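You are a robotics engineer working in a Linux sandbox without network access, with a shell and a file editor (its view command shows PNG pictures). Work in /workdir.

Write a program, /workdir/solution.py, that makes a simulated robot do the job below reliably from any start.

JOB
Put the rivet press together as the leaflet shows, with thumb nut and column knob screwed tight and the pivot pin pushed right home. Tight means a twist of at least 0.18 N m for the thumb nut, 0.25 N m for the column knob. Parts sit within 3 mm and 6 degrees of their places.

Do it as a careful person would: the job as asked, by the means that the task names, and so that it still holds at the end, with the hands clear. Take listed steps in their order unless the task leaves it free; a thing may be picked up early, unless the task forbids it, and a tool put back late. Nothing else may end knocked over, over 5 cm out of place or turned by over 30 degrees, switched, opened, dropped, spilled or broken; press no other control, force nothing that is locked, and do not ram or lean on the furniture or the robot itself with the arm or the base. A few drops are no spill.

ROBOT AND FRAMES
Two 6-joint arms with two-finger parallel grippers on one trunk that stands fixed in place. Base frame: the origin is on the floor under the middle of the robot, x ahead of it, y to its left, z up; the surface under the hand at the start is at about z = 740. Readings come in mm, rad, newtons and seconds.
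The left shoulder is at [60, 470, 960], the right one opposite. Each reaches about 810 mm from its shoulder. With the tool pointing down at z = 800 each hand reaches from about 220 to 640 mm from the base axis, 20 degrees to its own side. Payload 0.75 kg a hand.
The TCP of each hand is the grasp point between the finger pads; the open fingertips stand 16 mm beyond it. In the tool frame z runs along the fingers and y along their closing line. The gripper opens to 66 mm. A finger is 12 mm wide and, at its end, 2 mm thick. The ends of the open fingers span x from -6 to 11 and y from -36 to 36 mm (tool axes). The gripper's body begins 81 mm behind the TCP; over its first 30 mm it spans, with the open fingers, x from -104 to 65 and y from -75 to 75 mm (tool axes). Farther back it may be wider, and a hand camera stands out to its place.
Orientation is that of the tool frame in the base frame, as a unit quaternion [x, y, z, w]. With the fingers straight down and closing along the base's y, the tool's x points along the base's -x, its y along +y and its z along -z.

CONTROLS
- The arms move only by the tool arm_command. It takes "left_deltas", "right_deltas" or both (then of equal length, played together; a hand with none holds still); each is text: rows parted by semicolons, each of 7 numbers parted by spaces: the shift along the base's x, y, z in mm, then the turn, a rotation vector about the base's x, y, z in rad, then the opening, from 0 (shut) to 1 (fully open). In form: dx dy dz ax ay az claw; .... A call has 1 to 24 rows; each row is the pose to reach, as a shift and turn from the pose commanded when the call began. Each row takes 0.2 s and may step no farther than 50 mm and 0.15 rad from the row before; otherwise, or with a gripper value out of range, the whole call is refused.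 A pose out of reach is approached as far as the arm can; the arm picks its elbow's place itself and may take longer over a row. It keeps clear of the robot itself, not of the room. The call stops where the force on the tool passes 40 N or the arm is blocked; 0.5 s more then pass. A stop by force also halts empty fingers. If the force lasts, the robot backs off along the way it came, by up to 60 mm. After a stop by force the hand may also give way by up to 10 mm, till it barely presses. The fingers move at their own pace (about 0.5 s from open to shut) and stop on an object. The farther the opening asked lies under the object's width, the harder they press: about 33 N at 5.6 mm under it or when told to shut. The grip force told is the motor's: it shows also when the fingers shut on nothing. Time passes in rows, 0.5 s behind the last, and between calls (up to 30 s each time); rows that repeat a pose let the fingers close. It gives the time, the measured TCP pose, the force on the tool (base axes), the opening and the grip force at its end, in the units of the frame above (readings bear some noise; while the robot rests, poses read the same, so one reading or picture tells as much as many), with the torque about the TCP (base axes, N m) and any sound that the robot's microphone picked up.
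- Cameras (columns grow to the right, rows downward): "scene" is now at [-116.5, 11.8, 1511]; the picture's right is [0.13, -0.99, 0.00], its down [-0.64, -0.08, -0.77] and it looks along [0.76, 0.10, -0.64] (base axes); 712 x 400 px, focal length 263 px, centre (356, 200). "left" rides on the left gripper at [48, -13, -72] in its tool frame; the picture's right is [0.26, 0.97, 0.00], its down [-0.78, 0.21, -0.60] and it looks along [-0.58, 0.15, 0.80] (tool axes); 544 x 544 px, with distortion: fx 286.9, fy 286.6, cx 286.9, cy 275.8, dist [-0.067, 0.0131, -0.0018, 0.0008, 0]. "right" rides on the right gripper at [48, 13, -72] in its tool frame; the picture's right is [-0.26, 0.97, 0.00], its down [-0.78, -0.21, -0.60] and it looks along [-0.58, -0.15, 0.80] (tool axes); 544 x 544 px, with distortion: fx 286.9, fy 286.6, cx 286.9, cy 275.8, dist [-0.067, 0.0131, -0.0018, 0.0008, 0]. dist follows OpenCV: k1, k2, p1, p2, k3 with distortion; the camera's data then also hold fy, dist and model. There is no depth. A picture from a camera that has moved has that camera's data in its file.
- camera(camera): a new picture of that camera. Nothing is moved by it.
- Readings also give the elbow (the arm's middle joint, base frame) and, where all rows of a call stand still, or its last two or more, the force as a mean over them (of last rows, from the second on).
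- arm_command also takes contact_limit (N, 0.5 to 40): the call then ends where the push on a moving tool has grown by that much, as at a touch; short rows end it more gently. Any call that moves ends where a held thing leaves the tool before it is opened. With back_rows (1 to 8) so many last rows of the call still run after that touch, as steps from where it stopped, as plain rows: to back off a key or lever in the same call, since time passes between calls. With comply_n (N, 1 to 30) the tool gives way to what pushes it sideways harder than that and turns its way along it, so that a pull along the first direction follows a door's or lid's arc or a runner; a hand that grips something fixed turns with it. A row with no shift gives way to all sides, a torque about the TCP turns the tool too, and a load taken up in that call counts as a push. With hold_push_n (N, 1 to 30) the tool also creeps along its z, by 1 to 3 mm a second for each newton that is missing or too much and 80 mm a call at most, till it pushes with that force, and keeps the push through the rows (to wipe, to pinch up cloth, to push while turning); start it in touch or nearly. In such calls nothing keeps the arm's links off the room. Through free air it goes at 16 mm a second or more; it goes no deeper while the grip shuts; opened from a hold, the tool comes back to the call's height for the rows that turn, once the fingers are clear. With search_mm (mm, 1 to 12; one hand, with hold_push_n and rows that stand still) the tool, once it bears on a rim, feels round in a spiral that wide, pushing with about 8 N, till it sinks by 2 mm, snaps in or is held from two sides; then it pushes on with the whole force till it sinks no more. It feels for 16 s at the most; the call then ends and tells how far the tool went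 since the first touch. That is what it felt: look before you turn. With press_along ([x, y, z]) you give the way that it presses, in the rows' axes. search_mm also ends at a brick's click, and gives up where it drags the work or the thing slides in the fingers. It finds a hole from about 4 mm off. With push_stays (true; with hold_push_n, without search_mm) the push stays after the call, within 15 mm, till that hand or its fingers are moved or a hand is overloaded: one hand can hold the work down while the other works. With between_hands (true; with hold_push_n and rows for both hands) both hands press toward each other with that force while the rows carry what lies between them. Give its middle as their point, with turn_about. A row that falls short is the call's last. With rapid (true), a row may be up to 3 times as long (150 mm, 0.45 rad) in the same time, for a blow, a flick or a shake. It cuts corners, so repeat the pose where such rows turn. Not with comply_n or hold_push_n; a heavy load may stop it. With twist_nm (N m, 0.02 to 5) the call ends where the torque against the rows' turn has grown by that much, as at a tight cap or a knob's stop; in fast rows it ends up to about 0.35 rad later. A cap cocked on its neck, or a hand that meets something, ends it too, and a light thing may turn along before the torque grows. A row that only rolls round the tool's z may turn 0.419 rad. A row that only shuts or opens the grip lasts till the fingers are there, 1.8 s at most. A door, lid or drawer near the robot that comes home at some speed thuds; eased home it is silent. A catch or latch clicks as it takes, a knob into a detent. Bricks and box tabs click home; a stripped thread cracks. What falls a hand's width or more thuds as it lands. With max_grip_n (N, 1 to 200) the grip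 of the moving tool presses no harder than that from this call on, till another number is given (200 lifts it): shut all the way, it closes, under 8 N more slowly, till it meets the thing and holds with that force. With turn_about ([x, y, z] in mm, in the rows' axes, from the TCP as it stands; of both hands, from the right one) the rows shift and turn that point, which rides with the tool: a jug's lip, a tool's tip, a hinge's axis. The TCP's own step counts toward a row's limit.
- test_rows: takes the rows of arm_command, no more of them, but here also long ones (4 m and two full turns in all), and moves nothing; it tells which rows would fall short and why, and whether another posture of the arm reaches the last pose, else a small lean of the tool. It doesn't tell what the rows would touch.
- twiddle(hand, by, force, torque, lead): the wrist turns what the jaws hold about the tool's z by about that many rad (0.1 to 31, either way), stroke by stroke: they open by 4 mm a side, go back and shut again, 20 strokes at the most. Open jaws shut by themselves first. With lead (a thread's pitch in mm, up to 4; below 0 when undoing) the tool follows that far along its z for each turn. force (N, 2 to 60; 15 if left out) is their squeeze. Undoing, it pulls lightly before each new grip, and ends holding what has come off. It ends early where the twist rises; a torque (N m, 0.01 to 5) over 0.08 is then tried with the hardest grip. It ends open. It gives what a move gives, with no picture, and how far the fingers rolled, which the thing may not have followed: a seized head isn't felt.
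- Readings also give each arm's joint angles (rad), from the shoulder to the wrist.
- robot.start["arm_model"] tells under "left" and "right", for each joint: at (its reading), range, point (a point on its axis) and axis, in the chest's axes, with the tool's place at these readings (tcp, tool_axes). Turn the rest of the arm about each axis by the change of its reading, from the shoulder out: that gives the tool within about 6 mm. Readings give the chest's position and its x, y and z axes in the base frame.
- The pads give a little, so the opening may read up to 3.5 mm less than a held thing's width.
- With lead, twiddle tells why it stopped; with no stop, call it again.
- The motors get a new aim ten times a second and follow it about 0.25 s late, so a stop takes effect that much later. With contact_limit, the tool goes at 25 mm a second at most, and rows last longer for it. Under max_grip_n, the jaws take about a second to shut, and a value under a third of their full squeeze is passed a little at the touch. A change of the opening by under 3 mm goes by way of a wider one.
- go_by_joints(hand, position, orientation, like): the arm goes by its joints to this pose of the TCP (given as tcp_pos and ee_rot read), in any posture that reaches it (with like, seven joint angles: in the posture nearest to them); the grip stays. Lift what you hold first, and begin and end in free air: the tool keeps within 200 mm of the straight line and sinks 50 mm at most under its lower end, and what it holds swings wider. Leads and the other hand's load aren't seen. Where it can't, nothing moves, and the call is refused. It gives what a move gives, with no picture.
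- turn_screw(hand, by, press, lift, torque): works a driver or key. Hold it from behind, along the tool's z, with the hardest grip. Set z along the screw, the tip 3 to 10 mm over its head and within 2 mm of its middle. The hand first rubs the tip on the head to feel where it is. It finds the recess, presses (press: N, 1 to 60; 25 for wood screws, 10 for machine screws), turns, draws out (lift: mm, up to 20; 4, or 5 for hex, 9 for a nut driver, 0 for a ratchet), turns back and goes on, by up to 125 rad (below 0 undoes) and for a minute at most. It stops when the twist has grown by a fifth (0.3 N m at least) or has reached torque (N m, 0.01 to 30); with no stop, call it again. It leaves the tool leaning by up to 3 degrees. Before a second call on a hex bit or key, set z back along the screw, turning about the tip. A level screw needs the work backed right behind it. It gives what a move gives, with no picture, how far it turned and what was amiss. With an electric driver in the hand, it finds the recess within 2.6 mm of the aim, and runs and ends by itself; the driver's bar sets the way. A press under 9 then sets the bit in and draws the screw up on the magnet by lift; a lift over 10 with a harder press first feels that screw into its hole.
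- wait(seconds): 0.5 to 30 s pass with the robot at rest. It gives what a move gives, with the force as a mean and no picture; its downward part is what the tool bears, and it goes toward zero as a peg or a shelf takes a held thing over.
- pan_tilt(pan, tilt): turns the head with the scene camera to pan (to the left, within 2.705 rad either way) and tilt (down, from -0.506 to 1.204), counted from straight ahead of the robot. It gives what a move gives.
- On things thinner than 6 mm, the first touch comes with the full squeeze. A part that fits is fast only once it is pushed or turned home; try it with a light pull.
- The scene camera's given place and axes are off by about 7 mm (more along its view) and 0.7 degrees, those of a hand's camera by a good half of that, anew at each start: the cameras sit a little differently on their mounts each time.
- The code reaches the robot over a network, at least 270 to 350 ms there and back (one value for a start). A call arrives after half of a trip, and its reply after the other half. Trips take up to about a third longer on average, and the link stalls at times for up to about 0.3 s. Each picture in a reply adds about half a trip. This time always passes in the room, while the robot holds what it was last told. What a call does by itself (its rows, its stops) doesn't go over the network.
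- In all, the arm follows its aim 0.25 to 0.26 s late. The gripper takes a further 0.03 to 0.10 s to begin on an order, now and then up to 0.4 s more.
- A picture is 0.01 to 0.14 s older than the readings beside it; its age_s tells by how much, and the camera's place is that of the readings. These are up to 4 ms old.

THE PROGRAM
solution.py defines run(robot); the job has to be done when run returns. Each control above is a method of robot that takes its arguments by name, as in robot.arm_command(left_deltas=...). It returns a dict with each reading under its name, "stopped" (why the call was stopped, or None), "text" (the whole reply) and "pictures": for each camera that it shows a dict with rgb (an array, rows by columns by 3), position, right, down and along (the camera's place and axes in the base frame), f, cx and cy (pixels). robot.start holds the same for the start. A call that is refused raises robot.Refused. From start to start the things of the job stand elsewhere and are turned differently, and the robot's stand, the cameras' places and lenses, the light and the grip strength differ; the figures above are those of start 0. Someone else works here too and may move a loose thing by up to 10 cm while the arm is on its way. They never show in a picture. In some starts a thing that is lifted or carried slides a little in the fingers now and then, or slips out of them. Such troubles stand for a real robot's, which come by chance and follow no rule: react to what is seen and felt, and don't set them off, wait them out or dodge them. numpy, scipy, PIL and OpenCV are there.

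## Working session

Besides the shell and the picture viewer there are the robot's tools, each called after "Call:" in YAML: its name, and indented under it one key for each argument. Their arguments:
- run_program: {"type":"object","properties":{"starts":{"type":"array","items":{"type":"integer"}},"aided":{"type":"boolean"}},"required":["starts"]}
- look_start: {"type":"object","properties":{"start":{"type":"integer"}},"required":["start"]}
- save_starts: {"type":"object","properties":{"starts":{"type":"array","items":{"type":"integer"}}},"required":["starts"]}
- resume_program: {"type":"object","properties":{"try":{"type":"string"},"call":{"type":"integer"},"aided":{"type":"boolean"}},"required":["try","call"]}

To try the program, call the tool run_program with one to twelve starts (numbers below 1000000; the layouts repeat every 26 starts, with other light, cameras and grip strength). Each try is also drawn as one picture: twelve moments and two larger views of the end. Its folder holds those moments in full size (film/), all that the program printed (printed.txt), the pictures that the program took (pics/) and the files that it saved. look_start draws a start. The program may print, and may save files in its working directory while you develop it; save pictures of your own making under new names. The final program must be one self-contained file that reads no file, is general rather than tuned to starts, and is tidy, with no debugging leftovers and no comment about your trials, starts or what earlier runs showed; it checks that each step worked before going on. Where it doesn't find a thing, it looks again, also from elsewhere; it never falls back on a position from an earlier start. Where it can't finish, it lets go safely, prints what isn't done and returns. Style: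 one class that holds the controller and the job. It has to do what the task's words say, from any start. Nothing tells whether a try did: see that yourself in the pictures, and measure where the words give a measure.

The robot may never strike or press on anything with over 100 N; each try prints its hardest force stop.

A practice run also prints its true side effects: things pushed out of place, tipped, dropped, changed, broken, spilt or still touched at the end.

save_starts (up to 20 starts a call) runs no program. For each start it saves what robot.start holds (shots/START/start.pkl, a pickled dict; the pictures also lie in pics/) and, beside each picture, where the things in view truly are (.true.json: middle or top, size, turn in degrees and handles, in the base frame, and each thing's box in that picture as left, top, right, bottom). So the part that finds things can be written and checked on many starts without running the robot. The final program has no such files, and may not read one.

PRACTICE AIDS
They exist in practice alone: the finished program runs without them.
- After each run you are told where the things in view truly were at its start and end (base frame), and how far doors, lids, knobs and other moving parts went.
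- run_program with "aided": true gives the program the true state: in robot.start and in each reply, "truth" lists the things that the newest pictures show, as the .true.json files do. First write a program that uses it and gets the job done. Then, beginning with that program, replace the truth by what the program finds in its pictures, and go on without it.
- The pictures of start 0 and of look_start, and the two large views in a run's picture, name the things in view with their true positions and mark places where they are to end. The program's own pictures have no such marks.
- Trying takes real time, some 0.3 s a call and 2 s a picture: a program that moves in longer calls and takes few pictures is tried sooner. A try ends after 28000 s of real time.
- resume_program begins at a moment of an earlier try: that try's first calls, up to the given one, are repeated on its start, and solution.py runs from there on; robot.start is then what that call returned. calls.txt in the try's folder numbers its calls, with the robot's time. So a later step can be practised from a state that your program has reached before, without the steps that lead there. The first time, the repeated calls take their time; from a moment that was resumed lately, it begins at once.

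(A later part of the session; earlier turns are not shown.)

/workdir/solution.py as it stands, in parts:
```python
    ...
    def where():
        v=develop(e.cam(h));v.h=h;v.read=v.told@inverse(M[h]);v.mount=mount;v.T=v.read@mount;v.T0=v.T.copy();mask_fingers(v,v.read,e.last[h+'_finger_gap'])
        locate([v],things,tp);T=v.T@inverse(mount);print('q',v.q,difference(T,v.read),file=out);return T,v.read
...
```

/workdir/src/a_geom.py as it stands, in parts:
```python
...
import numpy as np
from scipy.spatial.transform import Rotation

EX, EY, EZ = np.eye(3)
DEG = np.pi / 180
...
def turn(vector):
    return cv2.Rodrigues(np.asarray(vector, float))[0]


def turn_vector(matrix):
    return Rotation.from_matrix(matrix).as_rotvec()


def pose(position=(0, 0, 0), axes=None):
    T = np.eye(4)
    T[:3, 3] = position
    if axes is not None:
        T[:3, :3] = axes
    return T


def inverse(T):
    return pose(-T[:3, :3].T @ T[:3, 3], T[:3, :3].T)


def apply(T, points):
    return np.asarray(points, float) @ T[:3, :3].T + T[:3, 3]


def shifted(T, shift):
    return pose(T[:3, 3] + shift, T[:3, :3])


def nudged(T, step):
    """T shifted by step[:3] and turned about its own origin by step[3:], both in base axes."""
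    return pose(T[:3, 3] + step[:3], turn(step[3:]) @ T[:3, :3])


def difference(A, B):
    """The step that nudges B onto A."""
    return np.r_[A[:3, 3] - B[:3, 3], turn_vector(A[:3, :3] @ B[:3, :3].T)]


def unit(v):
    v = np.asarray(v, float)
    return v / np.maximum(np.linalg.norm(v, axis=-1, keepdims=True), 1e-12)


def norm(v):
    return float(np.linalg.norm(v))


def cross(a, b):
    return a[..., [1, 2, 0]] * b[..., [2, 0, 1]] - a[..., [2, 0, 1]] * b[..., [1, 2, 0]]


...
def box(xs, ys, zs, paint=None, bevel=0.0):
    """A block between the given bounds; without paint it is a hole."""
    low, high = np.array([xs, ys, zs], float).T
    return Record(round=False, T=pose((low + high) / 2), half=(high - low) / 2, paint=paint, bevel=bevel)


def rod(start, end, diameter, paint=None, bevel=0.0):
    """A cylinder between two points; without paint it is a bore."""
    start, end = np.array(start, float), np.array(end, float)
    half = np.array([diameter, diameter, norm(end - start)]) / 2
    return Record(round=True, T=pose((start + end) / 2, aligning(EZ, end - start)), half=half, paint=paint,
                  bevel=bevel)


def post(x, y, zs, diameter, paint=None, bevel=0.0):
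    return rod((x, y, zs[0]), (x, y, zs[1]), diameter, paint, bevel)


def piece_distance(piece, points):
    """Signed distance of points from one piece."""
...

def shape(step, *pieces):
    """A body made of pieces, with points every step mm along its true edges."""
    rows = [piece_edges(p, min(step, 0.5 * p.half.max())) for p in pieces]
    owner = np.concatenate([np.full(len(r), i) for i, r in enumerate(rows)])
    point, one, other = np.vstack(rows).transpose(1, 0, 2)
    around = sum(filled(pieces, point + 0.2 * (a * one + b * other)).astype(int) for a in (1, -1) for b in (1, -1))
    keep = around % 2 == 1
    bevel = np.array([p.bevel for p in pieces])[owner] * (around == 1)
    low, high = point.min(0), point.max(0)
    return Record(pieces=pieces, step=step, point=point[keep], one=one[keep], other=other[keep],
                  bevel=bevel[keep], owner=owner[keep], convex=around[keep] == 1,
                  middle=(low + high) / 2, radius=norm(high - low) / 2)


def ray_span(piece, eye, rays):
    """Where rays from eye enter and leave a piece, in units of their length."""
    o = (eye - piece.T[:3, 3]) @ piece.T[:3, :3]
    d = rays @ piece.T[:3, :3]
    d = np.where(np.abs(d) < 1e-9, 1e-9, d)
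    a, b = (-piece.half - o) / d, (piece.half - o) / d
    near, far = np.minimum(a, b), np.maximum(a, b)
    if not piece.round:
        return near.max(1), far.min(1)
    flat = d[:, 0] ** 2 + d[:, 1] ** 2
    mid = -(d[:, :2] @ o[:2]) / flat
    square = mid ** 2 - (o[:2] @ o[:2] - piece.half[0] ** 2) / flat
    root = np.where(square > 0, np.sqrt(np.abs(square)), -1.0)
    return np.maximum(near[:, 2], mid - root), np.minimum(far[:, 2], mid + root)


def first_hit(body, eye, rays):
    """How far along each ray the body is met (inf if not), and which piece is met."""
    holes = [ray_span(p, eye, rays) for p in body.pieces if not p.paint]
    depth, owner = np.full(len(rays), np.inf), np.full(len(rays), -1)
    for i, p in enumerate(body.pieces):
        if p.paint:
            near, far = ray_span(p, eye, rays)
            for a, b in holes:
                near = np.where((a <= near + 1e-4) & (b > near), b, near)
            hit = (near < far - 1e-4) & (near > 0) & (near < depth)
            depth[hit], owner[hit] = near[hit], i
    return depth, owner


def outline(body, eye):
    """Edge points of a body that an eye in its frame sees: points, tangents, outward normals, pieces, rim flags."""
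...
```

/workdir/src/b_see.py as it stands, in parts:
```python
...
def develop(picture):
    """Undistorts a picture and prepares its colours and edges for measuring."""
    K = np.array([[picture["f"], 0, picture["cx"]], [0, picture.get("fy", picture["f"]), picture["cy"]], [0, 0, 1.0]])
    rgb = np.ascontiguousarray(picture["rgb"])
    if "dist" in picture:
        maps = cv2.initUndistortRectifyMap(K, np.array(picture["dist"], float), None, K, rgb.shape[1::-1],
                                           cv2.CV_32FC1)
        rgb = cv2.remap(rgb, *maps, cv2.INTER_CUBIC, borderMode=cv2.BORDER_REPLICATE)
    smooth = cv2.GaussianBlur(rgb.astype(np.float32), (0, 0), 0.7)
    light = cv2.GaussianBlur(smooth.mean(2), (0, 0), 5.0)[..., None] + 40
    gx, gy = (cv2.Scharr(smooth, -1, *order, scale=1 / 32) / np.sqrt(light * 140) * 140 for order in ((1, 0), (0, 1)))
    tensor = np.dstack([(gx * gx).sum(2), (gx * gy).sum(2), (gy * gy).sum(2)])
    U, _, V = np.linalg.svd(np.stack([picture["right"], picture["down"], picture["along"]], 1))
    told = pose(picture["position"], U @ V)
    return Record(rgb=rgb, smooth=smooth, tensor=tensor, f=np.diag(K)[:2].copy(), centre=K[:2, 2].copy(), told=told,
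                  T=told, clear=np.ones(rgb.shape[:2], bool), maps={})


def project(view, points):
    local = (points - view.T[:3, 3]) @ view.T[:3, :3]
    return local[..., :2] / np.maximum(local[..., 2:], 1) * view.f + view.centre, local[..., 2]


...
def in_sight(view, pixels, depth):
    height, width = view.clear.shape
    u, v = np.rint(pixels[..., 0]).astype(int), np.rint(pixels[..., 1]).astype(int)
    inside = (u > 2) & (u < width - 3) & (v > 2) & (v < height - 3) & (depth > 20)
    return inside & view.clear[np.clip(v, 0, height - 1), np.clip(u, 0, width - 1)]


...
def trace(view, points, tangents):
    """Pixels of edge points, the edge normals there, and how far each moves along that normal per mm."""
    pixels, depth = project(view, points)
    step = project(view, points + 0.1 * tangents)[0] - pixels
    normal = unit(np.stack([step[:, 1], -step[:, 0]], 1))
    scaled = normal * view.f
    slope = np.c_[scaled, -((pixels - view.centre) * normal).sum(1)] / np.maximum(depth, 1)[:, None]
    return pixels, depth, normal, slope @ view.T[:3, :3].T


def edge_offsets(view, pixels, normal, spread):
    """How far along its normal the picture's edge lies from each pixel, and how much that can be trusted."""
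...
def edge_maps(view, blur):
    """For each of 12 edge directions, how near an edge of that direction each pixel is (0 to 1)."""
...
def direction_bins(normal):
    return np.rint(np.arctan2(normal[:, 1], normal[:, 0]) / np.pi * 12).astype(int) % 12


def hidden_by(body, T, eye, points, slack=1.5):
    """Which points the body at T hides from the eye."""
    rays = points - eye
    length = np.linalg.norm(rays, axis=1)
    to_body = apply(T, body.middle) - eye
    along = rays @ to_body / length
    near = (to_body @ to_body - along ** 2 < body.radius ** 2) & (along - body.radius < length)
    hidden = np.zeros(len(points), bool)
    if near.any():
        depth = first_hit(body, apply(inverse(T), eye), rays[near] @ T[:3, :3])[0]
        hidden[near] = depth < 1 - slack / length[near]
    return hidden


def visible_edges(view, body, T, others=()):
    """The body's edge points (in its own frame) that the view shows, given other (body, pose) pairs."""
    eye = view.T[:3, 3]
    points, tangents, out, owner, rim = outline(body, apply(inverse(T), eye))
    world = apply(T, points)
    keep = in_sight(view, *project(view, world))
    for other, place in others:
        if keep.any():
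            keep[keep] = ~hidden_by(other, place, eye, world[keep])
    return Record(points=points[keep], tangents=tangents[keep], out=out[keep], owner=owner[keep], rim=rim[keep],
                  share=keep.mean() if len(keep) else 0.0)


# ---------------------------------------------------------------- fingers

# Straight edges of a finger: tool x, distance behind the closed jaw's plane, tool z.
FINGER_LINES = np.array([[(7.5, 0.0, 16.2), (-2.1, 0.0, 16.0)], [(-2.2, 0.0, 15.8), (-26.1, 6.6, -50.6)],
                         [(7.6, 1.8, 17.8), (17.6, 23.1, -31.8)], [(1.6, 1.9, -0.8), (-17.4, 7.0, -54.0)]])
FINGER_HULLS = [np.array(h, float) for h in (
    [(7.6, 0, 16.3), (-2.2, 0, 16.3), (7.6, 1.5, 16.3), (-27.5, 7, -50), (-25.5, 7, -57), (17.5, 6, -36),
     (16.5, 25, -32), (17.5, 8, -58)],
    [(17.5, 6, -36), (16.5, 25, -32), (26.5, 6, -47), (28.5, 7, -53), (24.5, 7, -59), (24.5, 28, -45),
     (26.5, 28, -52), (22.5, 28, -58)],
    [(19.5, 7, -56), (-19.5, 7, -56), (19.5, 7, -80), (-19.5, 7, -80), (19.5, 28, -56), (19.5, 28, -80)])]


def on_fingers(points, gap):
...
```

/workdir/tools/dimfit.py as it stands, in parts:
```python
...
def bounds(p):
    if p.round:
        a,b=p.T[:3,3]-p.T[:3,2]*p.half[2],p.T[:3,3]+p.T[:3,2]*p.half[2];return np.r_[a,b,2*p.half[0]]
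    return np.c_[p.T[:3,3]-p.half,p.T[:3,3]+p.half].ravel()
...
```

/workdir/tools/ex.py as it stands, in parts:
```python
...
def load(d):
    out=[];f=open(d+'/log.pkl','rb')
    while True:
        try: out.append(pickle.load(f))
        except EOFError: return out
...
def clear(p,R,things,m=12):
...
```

View /workdir/v/a.png

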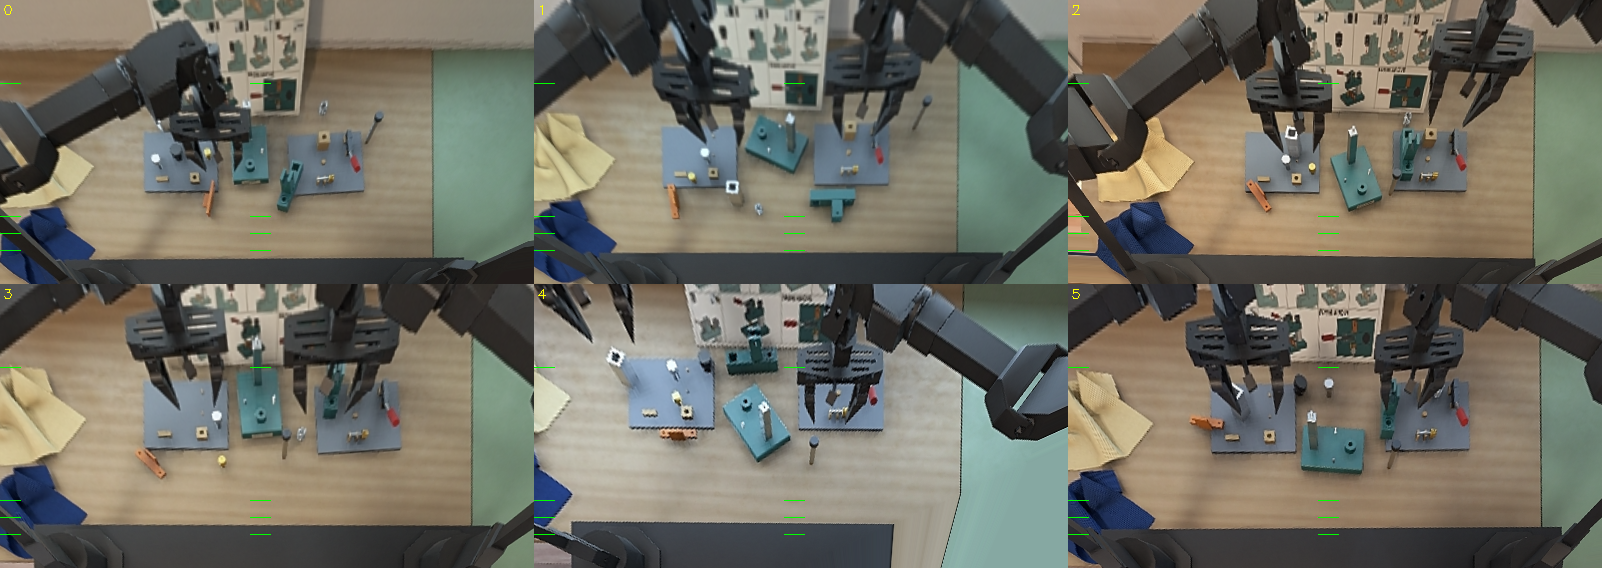

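```bash
cd /workdir
python3 - <<'E'
s=open('src/a_geom.py').read()
s=s.replace("from scipy.spatial.transform import Rotation","from scipy.spatial import ConvexHull\nfrom scipy.spatial.transform import Rotation")
s=s.replace('''def pose(position=(0, 0, 0), axes=None):
    T = np.eye(4)
    T[:3, 3] = position
    if axes is not None:
        T[:3, :3] = axes
    return T
''','''def pose(position=(0, 0, 0), axes=np.eye(3)):
    """One pose, or a stack of them if position or axes are stacked."""
    position, axes = np.asarray(position, float), np.asarray(axes, float)
    T = np.zeros(np.broadcast_shapes(position.shape[:-1], axes.shape[:-2]) + (4, 4))
    T[..., :3, :3], T[..., :3, 3], T[..., 3, 3] = axes, position, 1
    return T


def spun(axis, angles):
    """Poses turned about an axis through the origin."""
    return pose(axes=turn(np.multiply.outer(angles, axis)))
''')
s=s.replace('''    return cv2.Rodrigues(np.asarray(vector, float))[0]
''','''    vector = np.asarray(vector, float)
    if vector.ndim == 1:
        return cv2.Rodrigues(vector)[0]
    return Rotation.from_rotvec(vector.reshape(-1, 3)).as_matrix().reshape(vector.shape + (3,))
''')
s=s.replace('''    return pose(-T[:3, :3].T @ T[:3, 3], T[:3, :3].T)
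''','''    axes = np.swapaxes(T[..., :3, :3], -1, -2)
    return pose(-(axes @ T[..., :3, 3:])[..., 0], axes)
''')
s=s.replace('''    return np.asarray(points, float) @ T[:3, :3].T + T[:3, 3]
''','''    points = np.asarray(points, float)
    origin = T[..., None, :3, 3] if points.ndim > 1 else T[..., :3, 3]
    return points @ np.swapaxes(T[..., :3, :3], -1, -2) + origin
''')
s=s.replace("return pose(T[:3, 3] + shift, T[:3, :3])","return pose(T[..., :3, 3] + shift, T[..., :3, :3])")
s=s.replace("return pose(T[:3, 3] + step[:3], turn(step[3:]) @ T[:3, :3])","return pose(T[:3, 3] + step[..., :3], turn(step[..., 3:]) @ T[:3, :3])")
s=s.replace('''def unit(v):''','''def between(A, B, count):
    """Poses on the straight way from A to B, without A."""
    return nudged(A, np.outer(np.arange(1, count + 1) / count, difference(B, A)))


def lever_arm(offset):
    """Maps the nudge of a body to that of a frame which is fixed to it at the offset."""
    A = np.eye(6)
    A[:3, 3:] = cross(np.eye(3), offset).T
    return A


def unit(v):''')
s=s.replace('''    return Record(pieces=pieces, step=step, point=point[keep], one=one[keep], other=other[keep],
                  bevel=bevel[keep], owner=owner[keep], convex=around[keep] == 1,
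                  middle=(low + high) / 2, radius=norm(high - low) / 2)
''','''    return Record(pieces=pieces, step=step, point=point[keep], one=one[keep], other=other[keep],
                  bevel=bevel[keep], owner=owner[keep], convex=around[keep] == 1, bounds=box(*zip(low, high)),
                  middle=(low + high) / 2, radius=norm(high - low) / 2,
                  skin=np.vstack([piece_skin(p) for p in pieces if p.paint]))


def body_distance(body, T, points, within):
    """Distance of points from the body at T; beyond `within` it is only a lower bound."""
    local = (points - T[:3, 3]) @ T[:3, :3]
    distance = piece_distance(body.bounds, local)
    near = distance < within
    if near.any():
        distance[near] = np.min([piece_distance(p, local[near]) for p in body.pieces if p.paint], 0)
    return distance


def solid(corners):
    """A convex solid: its corners and the planes of its faces."""
    hull = ConvexHull(corners)
    return Record(corners=hull.points[hull.vertices], faces=hull.points[hull.simplices],
                  planes=np.unique(hull.equations.round(4), axis=0))


def solid_distance(body, points):
    return (points @ body.planes[:, :3].T + body.planes[:, 3]).max(1)


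def behind_solid(body, eye, points, margin):
    """Which points a convex solid, grown by the margin, hides from the eye."""
    start = body.planes[:, :3] @ eye + body.planes[:, 3] - margin
    rate = (points - eye) @ body.planes[:, :3].T
    crossing = -start / np.where(np.abs(rate) < 1e-9, 1e-9, rate)
    enter = np.where(rate < 0, crossing, 0).max(1)
    return enter < np.where(rate < 0, 1, crossing).min(1).clip(max=1)
''')
s=s.replace('''def shape(step, *pieces):''','''def piece_skin(piece, step=8.0):
    """Points spread over the surface of a piece."""
    x, y, z = (np.linspace(-1, 1, int(2 * h / step) + 2) for h in piece.half)
    if piece.round:
        a = np.linspace(0, 2 * np.pi, 12, endpoint=False)
        points = np.array([(np.cos(t), np.sin(t), h) for t in a for h in z])
    else:
        points = np.stack(np.meshgrid(x, y, z), -1).reshape(-1, 3)
        points = points[np.abs(points).max(1) == 1]
    return apply(piece.T, points * piece.half)


def shape(step, *pieces):''')
open('src/a_geom.py','w').write(s)

s=open('src/b_see.py').read()
s=s[:s.index('def hidden_by(')]
s=s.replace("np.stack([step[:, 1], -step[:, 0]], 1)","np.stack([step[:, 1], -step[:, 0]], 1)")
s=s.replace("T=told, clear=np.ones(rgb.shape[:2], bool), maps={})","T=told, clear=np.ones(rgb.shape[:2], bool), maps={}, screens=[])")
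s+='''def hidden_by(body, T, eye, points, slack=1.5):
    """Which points the body at T hides from the eye."""
    rays = points - eye
    length = np.linalg.norm(rays, axis=1)
    to_body = apply(T, body.middle) - eye
    along = rays @ to_body / length
    near = (to_body @ to_body - along ** 2 < body.radius ** 2) & (along - body.radius < length)
    hidden = np.zeros(len(points), bool)
    if near.any():
        depth = first_hit(body, apply(inverse(T), eye), rays[near] @ T[:3, :3])[0]
        hidden[near] = depth < 1 - slack / length[near]
    return hidden


def in_the_open(eye, points, others, screens):
    """Which points no (body, pose) of others and no (solid, pose) of screens hides from the eye."""
    free = np.ones(len(points), bool)
    for body, T in others:
        if free.any():
            free[free] = ~hidden_by(body, T, eye, points[free])
    for screen, T in screens:
        if free.any():
            back = inverse(T)
            free[free] = ~behind_solid(screen, apply(back, eye), apply(back, points[free]), 1.5)
    return free


def visible_edges(view, body, T, others=()):
    """The body's edge points (in its own frame) that the view shows, given other (body, pose) pairs."""
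    eye = view.T[:3, 3]
    points, tangents, out, owner, rim = outline(body, apply(inverse(T), eye))
    world = apply(T, points)
    keep = in_sight(view, *project(view, world))
    keep[keep] = in_the_open(eye, world[keep], others, view.screens)
    return Record(points=points[keep], tangents=tangents[keep], out=out[keep], owner=owner[keep], rim=rim[keep],
                  weight=np.where(rim[keep], 1.0, 0.6), share=keep.mean() if len(keep) else 0.0)


def edge_scores(view, edges, poses, blur):
    """How well edge points match the picture if their body stands at each of several like poses."""
    pick = np.linspace(0, len(edges.points) - 1, min(len(edges.points), 120)).astype(int)
    T = poses[0]
    bins = direction_bins(trace(view, apply(T, edges.points[pick]), edges.tangents[pick] @ T[:3, :3].T)[2])
    pixels = np.rint(project(view, apply(poses, edges.points[pick]))[0]).astype(int)
    height, width = view.clear.shape
    values = edge_maps(view, blur)[bins, pixels[..., 1].clip(0, height - 1), pixels[..., 0].clip(0, width - 1)]
    return values @ edges.weight[pick] / 255


def pixel_doubt(view, edges, T, cov):
    """How many pixels the edges may lie off, if the body's pose has this covariance."""
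    points = apply(T, edges.points)
    slope = trace(view, points, edges.tangents @ T[:3, :3].T)[3]
    J = np.c_[slope, cross(points - T[:3, 3], slope)]
    return float(np.sqrt(((J @ cov) * J).sum(1).mean()))


def hunt(sights, T, cov, doubt):
    """The nudge of T, drawn from cov, that lays the edges of (view, edges) pairs best on the pictures."""
    random = np.random.default_rng(0)
    root = np.linalg.cholesky(cov + 1e-12 * np.eye(6))
    best, scale = np.zeros((1, 6)), 1.3
    while doubt * scale > 1:
        draws = np.vstack([best, best[random.integers(len(best), size=1500)] + scale * random.normal(size=(1500, 6))])
        blur = min((1, 2, 4, 8), key=lambda b: abs(b - doubt * scale / 4))
        poses = nudged(T, draws @ root.T)
        score = sum(edge_scores(view, edges, poses, blur) for view, edges in sights)
        score /= sum(min(len(edges.points), 120) for _, edges in sights)
        best = draws[np.argsort(0.002 * (draws ** 2).sum(1) - score)[:25]]
        scale *= 0.4
    return root @ best[0]


def fit_pose(views, body, start, cov, others=()):
    """The pose of a body, near start by cov, that fits the edges in the views; None if they hardly show it."""
    def sights_at(T):
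        sights = [(view, visible_edges(view, body, T, others)) for view in views]
        return [(view, edges) for view, edges in sights if len(edges.points) > 10]

    T, sights = start, sights_at(start)
    if not sights:
        return None
    doubt = max(pixel_doubt(view, edges, T, cov) for view, edges in sights)
    if doubt > 1.2:
        T = nudged(T, hunt(sights, T, cov, doubt))
    prior = np.linalg.inv(cov)
    for spread in (3, 2, 2, 1.4, 1.4, 1, 1)[0 if doubt > 8 else 1:]:
        A, b = prior.copy(), prior @ difference(start, T)
        found = expected = 0.0
        sights = sights_at(T)
        for view, edges in sights:
            points = apply(T, edges.points)
            pixels, depth, normal, slope = trace(view, points, edges.tangents @ T[:3, :3].T)
            offset, trust = edge_offsets(view, pixels, normal, spread)
            J = np.c_[slope, cross(points - T[:3, 3], slope)]
            blur = (0.6 * spread) ** 2 + (0.25 * view.f[0] / depth) ** 2
            weight = trust * edges.weight / blur * min(0.7, 50 / len(points))
            A += J.T @ (J * weight[:, None])
            b += J.T @ (weight * offset)
            found += trust @ edges.weight
            expected += edges.weight.sum()
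        if not sights:
            return None
        T = nudged(T, np.linalg.solve(A, b))
    step = difference(T, start)
    return Record(T=T, step=step, cov=np.linalg.inv(A), match=found / expected, amount=expected, doubt=doubt,
                  surprise=float(np.sqrt(step @ prior @ step)), share=max(edges.share for _, edges in sights))
'''
open('src/b_see.py','w').write(s)
E
cat > src/c_arm.py <<'E'
from b_see import *


# ---------------------------------------------------------------- arms

SHOULDER = np.array([60.0, 470.0, 960.0])
UPPER_ARM, FOREARM, TOOL_LENGTH = np.array([60.0, 0.0, 300.0]), 300.0, 199.7
FLANGE = np.array([[0, 0, 1], [0, 1, 0], [-1, 0, 0.0]])
# The joints are the waist, shoulder, elbow, forearm roll, wrist pitch and wrist roll, kept off their stops.
JOINTS_LOW = np.array([-2.0, -1.2, 0.44, -2.2, 0.3, -2.9])
JOINTS_HIGH = np.array([2.0, 1.15, 2.7, 2.2, 2.05, 2.9])
JOINT_STIFFNESS = np.array([150.0, 300.0, 300.0, 150.0, 170.0, 100.0])  # N m / rad
JOINT_FRICTION = np.array([3.5, 17.0, 11.0, 3.0, 6.0, 4.0]) / 1000  # how far a joint trails its aim
DOWN = np.diag([-1.0, 1.0, -1.0])


def links(shoulder, q):
    """The tool's pose at these joint angles, and a point and the direction of each joint's axis."""
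    waist = turn(EZ * q[0])
    elbow = shoulder + waist @ turn(EY * q[1]) @ UPPER_ARM
    forearm = waist @ turn(EY * (q[1] + q[2] - np.pi / 2))
    wrist = elbow + FOREARM * forearm[:, 0]
    pitched = forearm @ turn(EX * q[3]) @ turn(EY * q[4])
    return Record(tool=pose(wrist + TOOL_LENGTH * pitched[:, 0], pitched @ turn(EX * q[5]) @ FLANGE),
                  points=np.array([shoulder, shoulder, elbow, wrist, wrist, wrist]),
                  axes=np.array([EZ, waist[:, 1], waist[:, 1], forearm[:, 0], pitched[:, 1], pitched[:, 0]]))


def joint_angles(shoulder, T):
    """Joint angles for one tool pose or a stack; out of reach the elbow comes out stretched."""
    x, y, z = np.moveaxis(T[..., :3, 3] - TOOL_LENGTH * T[..., :3, 2] - shoulder, -1, 0)
    upper, crank = norm(UPPER_ARM), np.arctan2(UPPER_ARM[0], UPPER_ARM[2])
    waist = np.arctan2(y, x)
    bend = np.arccos(np.clip((x * x + y * y + z * z - upper ** 2 - FOREARM ** 2) / (2 * upper * FOREARM), -1, 1))
    lean = np.arctan2(np.hypot(x, y), z) - np.arctan2(FOREARM * np.sin(bend), upper + FOREARM * np.cos(bend))
    M = (spun(EY, np.pi / 2 - lean - bend) @ spun(EZ, -waist) @ T)[..., :3, :3] @ FLANGE.T
    return np.stack([waist, lean - crank, bend + crank, np.arctan2(M[..., 1, 0], -M[..., 2, 0]),
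                     np.arccos(np.clip(M[..., 0, 0], -1, 1)), np.arctan2(M[..., 0, 1], M[..., 0, 2])], -1)


def strain(q):
    """How awkward a posture is: 0 at ease, growing toward the limits, inf beyond them."""
    margin = np.minimum(q - JOINTS_LOW, JOINTS_HIGH - q)
    cost = (np.maximum(1 - margin / 0.35, 0) ** 2).sum(-1) + 0.15 * q[..., 3] ** 2 + 0.03 * q[..., 5] ** 2
    return np.where(margin.min(-1) > 0, cost, np.inf)


def leverage(arm, point):
    """How a point of the tool moves and turns with each joint (6 x 6)."""
    return np.c_[cross(arm.axes, point - arm.points), arm.axes].T


# ---------------------------------------------------------------- hands

FULL_GAP = 66.0
PAD = np.array([2.7, 0.0, 12.0])  # where the fingers pinch, in the tool frame
LEFT_CAMERA = pose((48.2, -12.75, -71.9), turn(turn_vector([[0.2557, -0.776, -0.5768], [0.9668, 0.2052, 0.1528],
                                                            [0, -0.5966, 0.8025]])))
RIGHT_CAMERA = np.diag([1, -1, 1, 1.0]) @ LEFT_CAMERA @ np.diag([-1, 1, 1, 1.0])
# A finger's straight edges and its solids, with the jaws shut; the other finger is its mirror image.
FINGER_LINES = np.array([[(7.5, 0.0, 16.8), (-2.1, 0.0, 16.5)], [(-2.2, 0.0, 15.8), (-26.1, 6.6, -50.6)],
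                         [(7.6, 1.8, 17.8), (17.6, 23.1, -31.8)], [(1.6, 1.9, -0.8), (-17.4, 7.0, -54.0)]])
FINGER = [solid(corners) for corners in (
    [(7.6, 0, 16.5), (-2.2, 0, 16.5), (7.6, 1.6, 16.5), (-2.2, 1.6, 16.5), (-27.5, 7, -50), (-25.5, 7, -57),
     (17.5, 6, -36), (16.5, 25, -32), (17.5, 8, -58)],
    [(17.5, 6, -36), (16.5, 25, -32), (26.5, 6, -47), (28.5, 7, -53), (24.5, 7, -59), (24.5, 28, -45),
     (26.5, 28, -52), (22.5, 28, -58)],
    [(19.5, 7, -56), (-19.5, 7, -56), (19.5, 7, -80), (-19.5, 7, -80), (19.5, 28, -56), (19.5, 28, -80)])]
# The rail, the camera, the housing on the back of the hand and the wrist.
PALM = [solid([(x, y, z) for x in xs for y in ys for z in zs]) for xs, ys, zs in (
    ((-23, 23), (-76, 76), (-100, -70)), ((23, 65), (-26, 26), (-105, -69)), ((-105, -23), (-25, 25), (-140, -84)),
    ((-40, 40), (-42, 42), (-225, -100)))]


def skin_of(solids):
    """Points on the solids of a hand, closest together toward the fingertips."""
    weights = np.array([(i, j, 32 - i - j) for i in range(33) for j in range(33 - i)]) / 32
    points = np.vstack([s.corners for s in solids] + [weights @ face for s in solids for face in s.faces])
    cell = np.select([points[:, 2] > -4, points[:, 2] > -40, points[:, 2] > -68], [3.0, 6.0, 10.0], 15.0)
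    first = np.unique(np.c_[np.floor(points / cell[:, None]), cell], axis=0, return_index=True)[1]
    return points[first]


FINGER_SKIN, PALM_SKIN = skin_of(FINGER), skin_of(PALM)


def finger_frames(gap):
    return [pose(EY * side * gap / 2, np.diag([1, side, 1])) for side in (1, -1)]


def hand_skin(gap):
    """Points on the hand (tool frame), and the extra berth that each needs for its distance from the pads."""
    points = np.vstack([apply(T, FINGER_SKIN) for T in finger_frames(gap)] + [PALM_SKIN])
    return points, 0.05 * np.maximum(PAD[2] - 10 - points[:, 2], 0)


def hand_solids(tool, gap):
    return [(s, tool @ T) for T in finger_frames(gap) for s in FINGER] + [(s, tool) for s in PALM]


def mask_fingers(view, tool, gap):
    covered = np.zeros(view.clear.shape, np.uint8)
    for part, T in hand_solids(tool, gap)[:2 * len(FINGER)]:
        pixels = np.clip(project(view, apply(T, part.corners))[0], -3000, 3000)
        cv2.fillConvexPoly(covered, cv2.convexHull(np.rint(pixels).astype(np.int32)), 1)
    view.clear = cv2.dilate(covered, np.ones((9, 9), np.uint8)) == 0


def camera_mount(view, nominal, gap):
    """Where a camera really sits on its hand, from the edges of the fingers in its picture."""
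    along = np.linspace(0.06, 0.94, 30)[:, None]
    lines = [apply(T, a + (b - a) * along[::4 if norm(b - a) < 20 else 1])
             for a, b in FINGER_LINES for T in finger_frames(gap)]
    points = np.vstack(lines)
    tangents = np.vstack([np.tile(unit(line[-1] - line[0]), (len(line), 1)) for line in lines])
    prior = np.diag([1 / 2.5 ** 2] * 3 + [1 / 0.005 ** 2] * 3)
    view.T = nominal
    for spread in np.repeat([12, 8, 5, 3, 2, 1, 1, 0.7], 2):
        pixels, depth, normal, slope = trace(view, points, tangents)
        offset, trust = edge_offsets(view, pixels, normal, spread)
        weight = 0.3 * trust * in_sight(view, pixels, depth) / spread ** 2
        J = -np.c_[slope, cross(points - view.T[:3, 3], slope)]
        view.T = nudged(view.T, np.linalg.solve(prior + J.T @ (J * weight[:, None]),
                                                prior @ difference(nominal, view.T) + J.T @ (weight * offset)))
    return view.T
E
cat > src/d_parts.py <<'E'
from c_arm import *


# ---------------------------------------------------------------- the press

TABLE = 740.0
BOARD = 9.0
PLATFORM = shape(200, box((-200, 190), (-650, 650), (TABLE, 840), "black"))

BODIES = {
    "foot": shape(5, box((-60, 60), (-90, 90), (0, 22), "teal", 2), box((-11, 11), (44, 66), (22, 116), "steel", 1),
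                  post(0, 55, (116, 130), 7.8, "steel", 1), post(0, -50, (22, 40), 32, "teal", 0.3),
                  post(0, -50, (22, 40), 12.4), post(-42, -5, (22, 35), 6, "steel", 1),
                  post(42, -5, (22, 40), 5.8, "steel", 1)),
    "die board": shape(8, box((-125, 125), (-100, 100), (0, BOARD), "board", 0.5),
                       box((35, 65), (-80, -50), (BOARD, 20), "wood"), box((-80, -40), (-69, -56), (BOARD, 17), "wood"),
                       post(50, 0, (BOARD, 17), 5, "wood"), post(50, 60, (BOARD, 17), 7, "wood")),
    "ram board": shape(8, box((-125, 125), (-100, 100), (0, BOARD), "board", 0.5),
                       box((-28, 8), (42, 78), (BOARD, 38), "wood"), post(-10, 0, (BOARD, 17), 14, "wood"),
                       box((62, 88), (59, 83), (BOARD, 27), "wood"), box((66, 84), (21, 33), (BOARD, 24), "wood"),
                       box((-38, -31), (-75, -55), (BOARD, 26), "wood"),
                       box((-15, -8), (-75, -55), (BOARD, 26), "wood")),
    "die": shape(2, post(0, 0, (0, 14), 11.6, "brass", 0.5), post(0, 0, (14, 28), 22, "brass", 0.7)),
    "guide": shape(3, box((-53, 53), (-8, 14), (0, 8), "orange"), box((-22, 22), (-14, -8), (0, 32), "orange", 0.5),
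                   post(-42, 3, (0, 8), 7), post(42, 3, (0, 8), 7)),
    "thumb nut": shape(2, post(0, 0, (0, 24), 14, "steel"), post(0, 0, (24, 36), 26.5, "steel")),
    "spacer": shape(3, box((-18, 18), (-18, 18), (0, 64), "steel"), box((-11.4, 11.4), (-11.4, 11.4), (0, 64))),
    "head": shape(4, box((-18, 18), (-73, 73), (0, 32), "teal"), box((-11.4, 11.4), (41.1, 63.9), (0, 32)),
                  box((-16, -7.7), (-31.6, 0.6), (32, 87), "teal"), box((7.7, 16), (-31.6, 0.6), (32, 87), "teal"),
                  box((-7.7, 7.7), (-31.6, 0.6), (32, 63), "teal"), post(0, -52.5, (32, 35), 30.7, "teal"),
                  post(0, -52.5, (32, 35), 24.7), post(0, -52.5, (0, 32), 14.6),
                  rod((-16, -15.5, 75.2), (16, -15.5, 75.2), 8.8)),
    "knob": shape(2.5, post(0, 0, (0, 14), 29.6, "black"), post(0, 0, (14, 30), 37.3, "black")),
    "spring": shape(2, post(0, 0, (0.5, 26), 21, "steel", 1), post(0, 0, (0.5, 26), 17)),
    "ram": shape(2.5, post(0, 0, (0, 9), 10.6, "brass"), post(0, 0, (9, 78), 13.8, "steel", 0.5),
                 post(0, 0, (78, 90), 24.8, "black", 1)),
    "lever": shape(3, box((-6.8, 6.8), (14, 82), (8.5, 24.5), "black"), rod((0, 14, 20), (0, -26, 39), 9, "steel"),
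                   rod((0, -26, 39), (0, -78, 66), 17.8, "red"), rod((-6.8, 71.5, 15), (6.8, 71.5, 15), 8.8)),
    "pin": shape(2, post(0, 0, (0, 38), 7.8, "steel", 1), post(0, 0, (38, 54), 17, "brass")),
}
E
cat > src/e_state.py <<'E'
from d_parts import *


# ---------------------------------------------------------------- the job

# What a hand's readings may be off by: joint zeros, tool and shoulder places, stray (which changes as the arm
# moves) and the camera's mount.
HAND_DOUBT = np.r_[np.array([1.3, 0.8, 0.9, 4.5, 1.2, 0.8]) * DEG, [3.0] * 3, [2.0] * 3,
                   [0.7] * 3, [0.3 * DEG] * 3, [0.3] * 3, [0.15 * DEG] * 3]
STRAY = np.arange(12, 18)


class Setback(Exception):
    """A step that did not work out."""


class RivetPressJob:
    """Drives both arms, keeps track of hands and parts with a Kalman filter, and does the assembly."""

    def __init__(self, robot):
        self.robot = robot
        self.hands = []
        for side, name, nominal in ((1, "left", LEFT_CAMERA), (-1, "right", RIGHT_CAMERA)):
            mount = camera_mount(develop(robot.start["pictures"][name]), nominal, robot.start[name + "_finger_gap"])
            self.hands.append(Record(
                name=name, side=side, shoulder=SHOULDER * (1, side, 1), mount=mount, error=np.zeros(24),
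                slots=24 * len(self.hands) + np.arange(24), read=None, aim=None, opening=FULL_GAP, load=None,
                sag=np.zeros(6), friction=JOINT_FRICTION.copy(), going=np.zeros(6)))
        self.things = {name: Record(name=name, body=body, T=None, holder=None, slots=48 + 6 * i + np.arange(6))
                       for i, (name, body) in enumerate(BODIES.items())}
        self.cov = np.diag(np.r_[HAND_DOUBT, HAND_DOUBT, np.ones(6 * len(BODIES))] ** 2)
        self.note(robot.start)

    # ------------------------------------------------------------ where hands and things are

    def other(self, hand):
        return self.hands[hand is self.hands[0]]

    def note(self, reply):
        """Takes in the readings of a reply."""
        for hand in self.hands:
            read = pose(reply[hand.name + "_tcp_pos"], Rotation.from_quat(reply[hand.name + "_ee_rot"]).as_matrix())
            if hand.read is not None:
                moved = difference(read, hand.read)
                kept = np.exp(-max(norm(moved[:3]) + 150 * norm(moved[3:]) - 0.6, 0) / 200)
                stray = hand.slots[STRAY]
                hand.error[STRAY] *= kept
                self.cov[stray] *= kept
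                self.cov[:, stray] *= kept
                self.cov[stray, stray] += (1 - kept ** 2) * HAND_DOUBT[STRAY] ** 2
            hand.read, hand.q = read, joint_angles(hand.shoulder, read)
            hand.gap = reply[hand.name + "_finger_gap"]
            hand.force = np.array(reply.get(hand.name + "_mean force", reply[hand.name + "_ft_force"]))
        return reply

    def tool(self, hand, q=None, error=None):
        """Where the tool truly is at the given joint readings (by default the present ones)."""
        q, error = hand.q if q is None else q, hand.error if error is None else error
        return nudged(links(hand.shoulder + error[9:12], q + error[:6]).tool @ pose(error[6:9]), error[STRAY])

    def camera(self, hand, error=None):
        error = hand.error if error is None else error
        return self.tool(hand, error=error) @ nudged(hand.mount, error[18:])

    def posture(self, hand, T):
        """The joint readings at which the tool truly is at T (one pose or a stack)."""
        stray = hand.error[STRAY]
        T = pose(T[..., :3, 3] - stray[:3], turn(-stray[3:]) @ T[..., :3, :3]) @ pose(-hand.error[6:9])
        return joint_angles(hand.shoulder + hand.error[9:12], T) - hand.error[:6]

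    def place(self, thing):
        """A thing's pose in the base frame; that of a held thing is kept in the tool frame."""
        return self.tool(thing.holder) @ thing.T if thing.holder else thing.T

    def believe(self, thing, T, cov, holder=None):
        """Starts afresh with a thing at the base frame pose T."""
        back = inverse(self.tool(holder)) if holder else np.eye(4)
        axes = np.kron(np.eye(2), back[:3, :3])
        thing.T, thing.holder = back @ T, holder
        self.cov[thing.slots] = self.cov[:, thing.slots] = 0
        self.cov[np.ix_(thing.slots, thing.slots)] = axes @ cov @ axes.T

    def standing(self, *without):
        """(body, pose) of each thing whose place is known."""
        return [(t.body, self.place(t)) for t in self.things.values()
                if t.T is not None and not any(t is w for w in without)]

    def sensitivity(self, hand, frame):
        """How frame(hand, error=...) is nudged by each entry of the filter's state."""
        J, T = np.zeros((6, len(self.cov))), frame(hand)
        for slot, step in zip(hand.slots, 1e-4 * np.eye(24)):
            J[:, slot] = difference(frame(hand, error=hand.error + step), T) / 1e-4
        return J

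    def correct(self, change):
        for hand in self.hands:
            hand.error += change[hand.slots]
        for thing in self.things.values():
            if thing.T is not None:
                thing.T = nudged(thing.T, change[thing.slots])

    def snap(self, hand):
        """A new picture from a hand's camera."""
        view = develop(self.robot.camera(camera=hand.name)["pictures"][hand.name])
        view.hand, view.T, view.fits = hand, self.camera(hand), {}
        mask_fingers(view, self.tool(hand), hand.gap)
        return view

    def measure(self, view, thing):
        """Corrects hands and things by what the picture shows of one thing; tells whether it was seen."""
        hand, mate = view.hand, self.other(view.hand)
        for last in (False, True):
            view.T, T = self.camera(hand), self.place(thing)
            view.screens = hand_solids(self.tool(mate), mate.gap)
            H = -lever_arm(T[:3, 3] - view.T[:3, 3]) @ self.sensitivity(hand, self.camera)
            if thing.holder:
                tool = self.tool(thing.holder)
                H += lever_arm(T[:3, 3] - tool[:3, 3]) @ self.sensitivity(thing.holder, self.tool)
            H[:, thing.slots] = np.kron(np.eye(2), tool[:3, :3] if thing.holder else np.eye(3))
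            doubt = H @ self.cov @ H.T
            fit = view.fits[thing.name] = fit_pose([view], thing.body, T, doubt, self.standing(thing))
            if fit is None or fit.match < 0.35 or fit.share < 0.15 or fit.surprise > 6:
                return False
            gain = self.cov @ H.T @ np.linalg.inv(doubt)
            self.correct(gain @ fit.step)
            if last or norm(fit.step[:3]) < 8:
                self.cov -= gain @ (doubt - fit.cov) @ gain.T
                self.cov = (self.cov + self.cov.T) / 2
                view.T = self.camera(hand)
                return True

    def look(self, hand):
        """Takes a picture and measures every known thing in it, the largest first."""
        view = self.snap(hand)
        sizes = {}
        for thing in self.things.values():
            if thing.T is not None:
                T = self.place(thing)
                distance = norm(apply(T, thing.body.middle) - view.T[:3, 3])
                share = in_sight(view, *project(view, apply(T, thing.body.point))).mean()
                if share > 0.15 and distance < 450:
                    sizes[thing.name] = share * thing.body.radius / distance
        view.seen = {name for name in sorted(sizes, key=sizes.get, reverse=True)
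                     if self.measure(view, self.things[name])}
        view.maps = {}
        return view
E
cat > src/f_move.py <<'E'
class RivetPressJob:
    # ------------------------------------------------------------ moving

    def take_over(self, hand):
        """Commands the pose that the hand has, so that its aim is known exactly."""
        self.note(self.robot.go_by_joints(hand=hand.name, position=hand.read[:3, 3].tolist(),
                                          orientation=Rotation.from_matrix(hand.read[:3, :3]).as_quat().tolist()))

    def send(self, hand, aims, **options):
        """Commands these joint aims as rows; returns why the arm stopped, if it did."""
        poses, last = [], hand.aim
        for T in (links(hand.shoulder, q).tool for q in aims):
            step = difference(T, last)
            poses.extend(between(last, T, int(max(norm(step[:3]) / 49, norm(step[3:]) / 0.148)) + 1))
            last = T
        for first in range(0, len(poses), 24):
            rows = [np.r_[difference(T, hand.aim), hand.opening / FULL_GAP] for T in poses[first:first + 24]]
            text = "; ".join(" ".join(f"{value:.5f}" for value in row) for row in rows)
            reply = self.note(self.robot.arm_command(**{hand.name + "_deltas": text}, **options))
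            hand.aim = hand.read if reply["stopped"] else poses[first + len(rows) - 1]
            if reply["stopped"]:
                hand.going = np.zeros(6)
                return reply["stopped"]
        return None

    def follow(self, hand, path, push=np.zeros(3), free=True, **options):
        """Leads the joints through postures, aiming ahead by their friction and by a push (N) at the pads."""
        aims, anchor, travelled = [], hand.q.copy(), np.zeros(6)
        held = joint_angles(hand.shoulder, hand.aim)
        for q, force in zip(path, np.broadcast_to(push, (len(path), 3))):
            change = q - anchor
            moving = np.abs(change) > np.where(change * hand.going > 0, 0.0002, 0.0007)
            travelled = np.where(moving, np.where(change * hand.going > 0, travelled, 0) + np.abs(change), travelled)
            hand.going, anchor = np.where(moving, np.sign(change), hand.going), np.where(moving, q, anchor)
            held = np.where(moving | (hand.going == 0), q + hand.sag + hand.going * hand.friction, held)
            arm = links(hand.shoulder, q)
            aims.append(held + force @ leverage(arm, apply(arm.tool, PAD))[:3] / 1000 / JOINT_STIFFNESS)
        stopped = self.send(hand, aims, **options)
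        if free and not stopped:
            miss = np.clip(held - hand.q - hand.sag - hand.going * hand.friction, -0.03, 0.03) * (travelled > 0)
            hand.sag += 0.7 * miss
            hand.friction = np.clip(hand.friction + 0.2 * miss * hand.going, 0.4 * JOINT_FRICTION, 2 * JOINT_FRICTION)
        return stopped

    def set_gap(self, hand, gap, **options):
        """Opens or shuts the fingers where the hand is."""
        hand.opening = float(np.clip(gap, 0, FULL_GAP))
        return self.send(hand, [joint_angles(hand.shoulder, hand.aim)] * 2, **options)

    def straight(self, hand, T, step):
        """Postures along the straight way of the tool to T, slowing down at its end."""
        start = self.tool(hand)
        way = difference(T, start)
        count = int((norm(way[:3]) + 150 * norm(way[3:])) / step) + 2
        eased = 1 - (1 - np.arange(1, count + 1) / count) ** 1.5
        path = self.posture(hand, nudged(start, np.outer(eased, way)))
        if path[:, 2].min() < JOINTS_LOW[2] - 0.1 or np.abs(np.diff(path, axis=0)).max() > 1:
            raise Setback("the arm does not reach that far")
        return path

    def slide(self, hand, T, step=12.0):
        """Moves the tool straight to T through free air."""
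        self.expect_free(self.follow(hand, self.straight(hand, T, step)))

    def settle(self, hand, T, within, point=PAD, tries=5):
        """Corrects the hand till a point of the tool frame is that near its place at T; returns what is left."""
        for _ in range(tries):
            left = norm(apply(T, point) - apply(self.tool(hand), point))
            if left < within and norm(difference(T, self.tool(hand))[3:]) < within * DEG:
                break
            self.expect_free(self.follow(hand, [self.posture(hand, T)] * 2))
        return norm(apply(T, point) - apply(self.tool(hand), point))

    @staticmethod
    def expect_free(stopped):
        if stopped:
            raise Setback(stopped)

    # ------------------------------------------------------------ keeping clear

    def obstacles(self, hand, *without):
        """What a hand has to keep clear of: things, the robot's platform and the other arm."""
        mate = self.other(hand)
        return Record(bodies=self.standing(hand.load, *without) + [(PLATFORM, np.eye(4))],
                      arm=self.arm_shape(mate, mate.q, mate.gap))

    def arm_shape(self, hand, q, gap):
        tool = self.tool(hand, q)
        shoulder, _, elbow, wrist = links(hand.shoulder, q + hand.error[:6]).points[:4]
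        return Record(tool=tool, solids=hand_solids(tool, gap),
                      bones=np.vstack([np.linspace(shoulder, elbow, 9), np.linspace(elbow, wrist, 9)]))

    def room(self, hand, T, gap, obstacles, cargo=None, enough=20.0):
        """The least clearance (up to `enough`) of the hand at T and of cargo, given as points of the tool frame."""
        points, berth = hand_skin(gap)
        if cargo is not None:
            points, berth = np.vstack([points, cargo]), np.r_[berth, np.zeros(len(cargo))]
        bones = links(hand.shoulder, self.posture(hand, T) + hand.error[:6]).points[2:4]
        points, berth = np.vstack([apply(T, points), np.linspace(*bones, 9)]), np.r_[berth, np.full(9, 45.0)]
        least = min(enough, (points[:, 2] - berth).min() - TABLE)
        low, high = (points - berth[:, None]).min(0) - enough, (points + berth[:, None]).max(0) + enough
        for body, place in obstacles.bodies:
            middle, half = apply(place, body.middle), np.abs(place[:3, :3]) @ body.bounds.half
            if least > 0 and np.all(middle + half > low) and np.all(middle - half < high):
                least = min(least, (body_distance(body, place, points, enough + berth) - berth).min())
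        if least > 0 and obstacles.arm:
            arm = obstacles.arm
            least = min(least, (cdist(points, arm.bones).min(1) - berth).min() - 60)
            near = cdist(points, [apply(arm.tool, (0, 0, -70))])[:, 0] < 190 + berth
            for part, place in arm.solids if near.any() else ():
                distance = solid_distance(part, apply(inverse(place), points[near]))
                least = min(least, (distance - berth[near]).min() - 12)
        return least

    def cargo(self, hand):
        return apply(hand.load.T, hand.load.body.skin) if hand.load else None

    def passable(self, hand, a, b, obstacles, berth):
        """Whether the hand can go from posture a to b by its joints; near a and b it may be as close as there."""
        gap, cargo = max(hand.gap, hand.opening), self.cargo(hand)
        ends = [self.room(hand, self.tool(hand, q), gap, obstacles, cargo) for q in (a, b)]
        length = np.abs(b - a) @ (550, 550, 400, 200, 220, 110) * 0.6
        share = (np.arange(int(length / 14) + 1) + 0.5) / (int(length / 14) + 1)
        for t in np.random.default_rng(0).permutation(share):
            needed = min(berth, ends[0] - 1 + 0.1 * t * length, ends[1] - 1 + 0.1 * (1 - t) * length)
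            if self.room(hand, self.tool(hand, a + t * (b - a)), gap, obstacles, cargo) < needed:
                return False
        return True

    def lifted(self, hand, q, height):
        """Postures above the given one, drawn toward the shoulder as far as reach demands."""
        T = self.tool(hand, q)
        inward = unit((hand.shoulder - T[:3, 3]) * (1, 1, 0))
        options = self.posture(hand, shifted(T, height * EZ + np.outer(np.linspace(0, height, 6), inward)))
        return list(options[np.isfinite(strain(options))][:1])

    def home_pose(self, hand):
        return pose((330, 400 * hand.side, 1030), turn(EZ * -0.25 * hand.side) @ turn(EY * -0.25) @ DOWN)

    def route(self, hand, goal):
        """Postures that lead to the goal posture clear of everything, or None."""
        obstacles, start = self.obstacles(hand), hand.q
        home = self.posture(hand, self.home_pose(hand))
        ways = [[]]
        for height in (50, 110, 190):
            up, down = self.lifted(hand, start, height), self.lifted(hand, goal, height)
            ways += [up, down, up + down]
        for height in (0, 60, 130):
            ways.append(self.lifted(hand, start, height) + [home] + self.lifted(hand, goal, height))
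        random = np.random.default_rng(1)
        for _ in range(60):
            ways.append([q + random.normal(size=6) * (0.1, 0.15, 0.2, 0.1, 0.15, 0.1) - (0, 0.15, 0, 0, 0, 0)
                         for q in (start, (start + goal) / 2, goal)])
        gap, cargo = max(hand.gap, hand.opening), self.cargo(hand)
        for berth in (18, 9):
            for way in ways:
                stops = [start] + way + [goal]
                if (all(np.isfinite(strain(q)) and self.room(hand, self.tool(hand, q), gap, obstacles, cargo) >= berth
                        for q in way)
                        and all(self.passable(hand, a, b, obstacles, berth) for a, b in zip(stops, stops[1:]))):
                    return stops
        return None

    def travel(self, hand, T):
        """Moves the hand to T on a way that is clear."""
        goal = self.posture(hand, T)
        stops = self.route(hand, goal) if np.isfinite(strain(goal)) else None
        if stops is None:
            raise Setback("there is no clear way for the " + hand.name + " hand")
        path = []
        for a, b in zip(stops, stops[1:]):
            way = difference(self.tool(hand, b), self.tool(hand, a))
            count = int(max(norm(way[:3]) / 30, norm(way[3:]) / 0.11, np.abs(b - a).max() / 0.11)) + 2
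            t = np.arange(1, count + 1)[:, None] / count
            path.extend(a + (b - a) * (t - 0.6 * np.sin(2 * np.pi * t) / (2 * np.pi)))
        self.expect_free(self.follow(hand, path + [goal]))

    def go_home(self, hand):
        if norm(difference(self.home_pose(hand), self.tool(hand))[:3]) > 30:
            self.travel(hand, self.home_pose(hand))
E
sed -i 's/^from scipy.spatial import ConvexHull/from scipy.spatial import ConvexHull\nfrom scipy.spatial.distance import cdist/' src/a_geom.py
cat > tools/build.py <<'E'
import glob,re,os,sys
out=''
for f in sorted(glob.glob('/workdir/src/*.py')):
    s=open(f).read()
    s=re.sub(r'\Afrom \w_\w+ import \*\n','',s)
    s=re.sub(r'\Aclass RivetPressJob:\n','\n',s)
    out+=s
os.makedirs('/workdir/build',exist_ok=True)
open('/workdir/build/job.py','w').write(out)
compile(out,'job.py','exec')
if 'final' in sys.argv: open('/workdir/solution.py','w').write(out)
print(out.count('\n'),'lines')
E
python3 tools/build.py; cd build; time python3 -c "
from job import *
print(len(FINGER_SKIN),len(PALM_SKIN),{n:len(b.skin) for n,b in BODIES.items()})
q=np.array([.3,.2,1.2,.4,1.,-.5]);T=links(SHOULDER,q).tool;print(joint_angles(SHOULDER,T),joint_angles(SHOULDER,np.array([T,T])).shape)
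print(lever_arm(np.array([1.,2,3]))@[0,0,0,0,0,1],cross(EZ,np.array([1.,2,3])))"
```

```text
966 lines
269 418 {'foot': 1304, 'die board': 2094, 'ram board': 2246, 'die': 72, 'guide': 238, 'thumb nut': 96, 'spacer': 232, 'head': 774, 'knob': 84, 'spring': 60, 'ram': 192, 'lever': 296, 'pin': 120}
[ 0.3  0.2  1.2  0.4  1.  -0.5] (2, 6)
[-2.  1.  0.  0.  0.  1.] [-2.  1.  0.]
real	0m0.593s
user	0m0.561s
sys	0m0.056s
```

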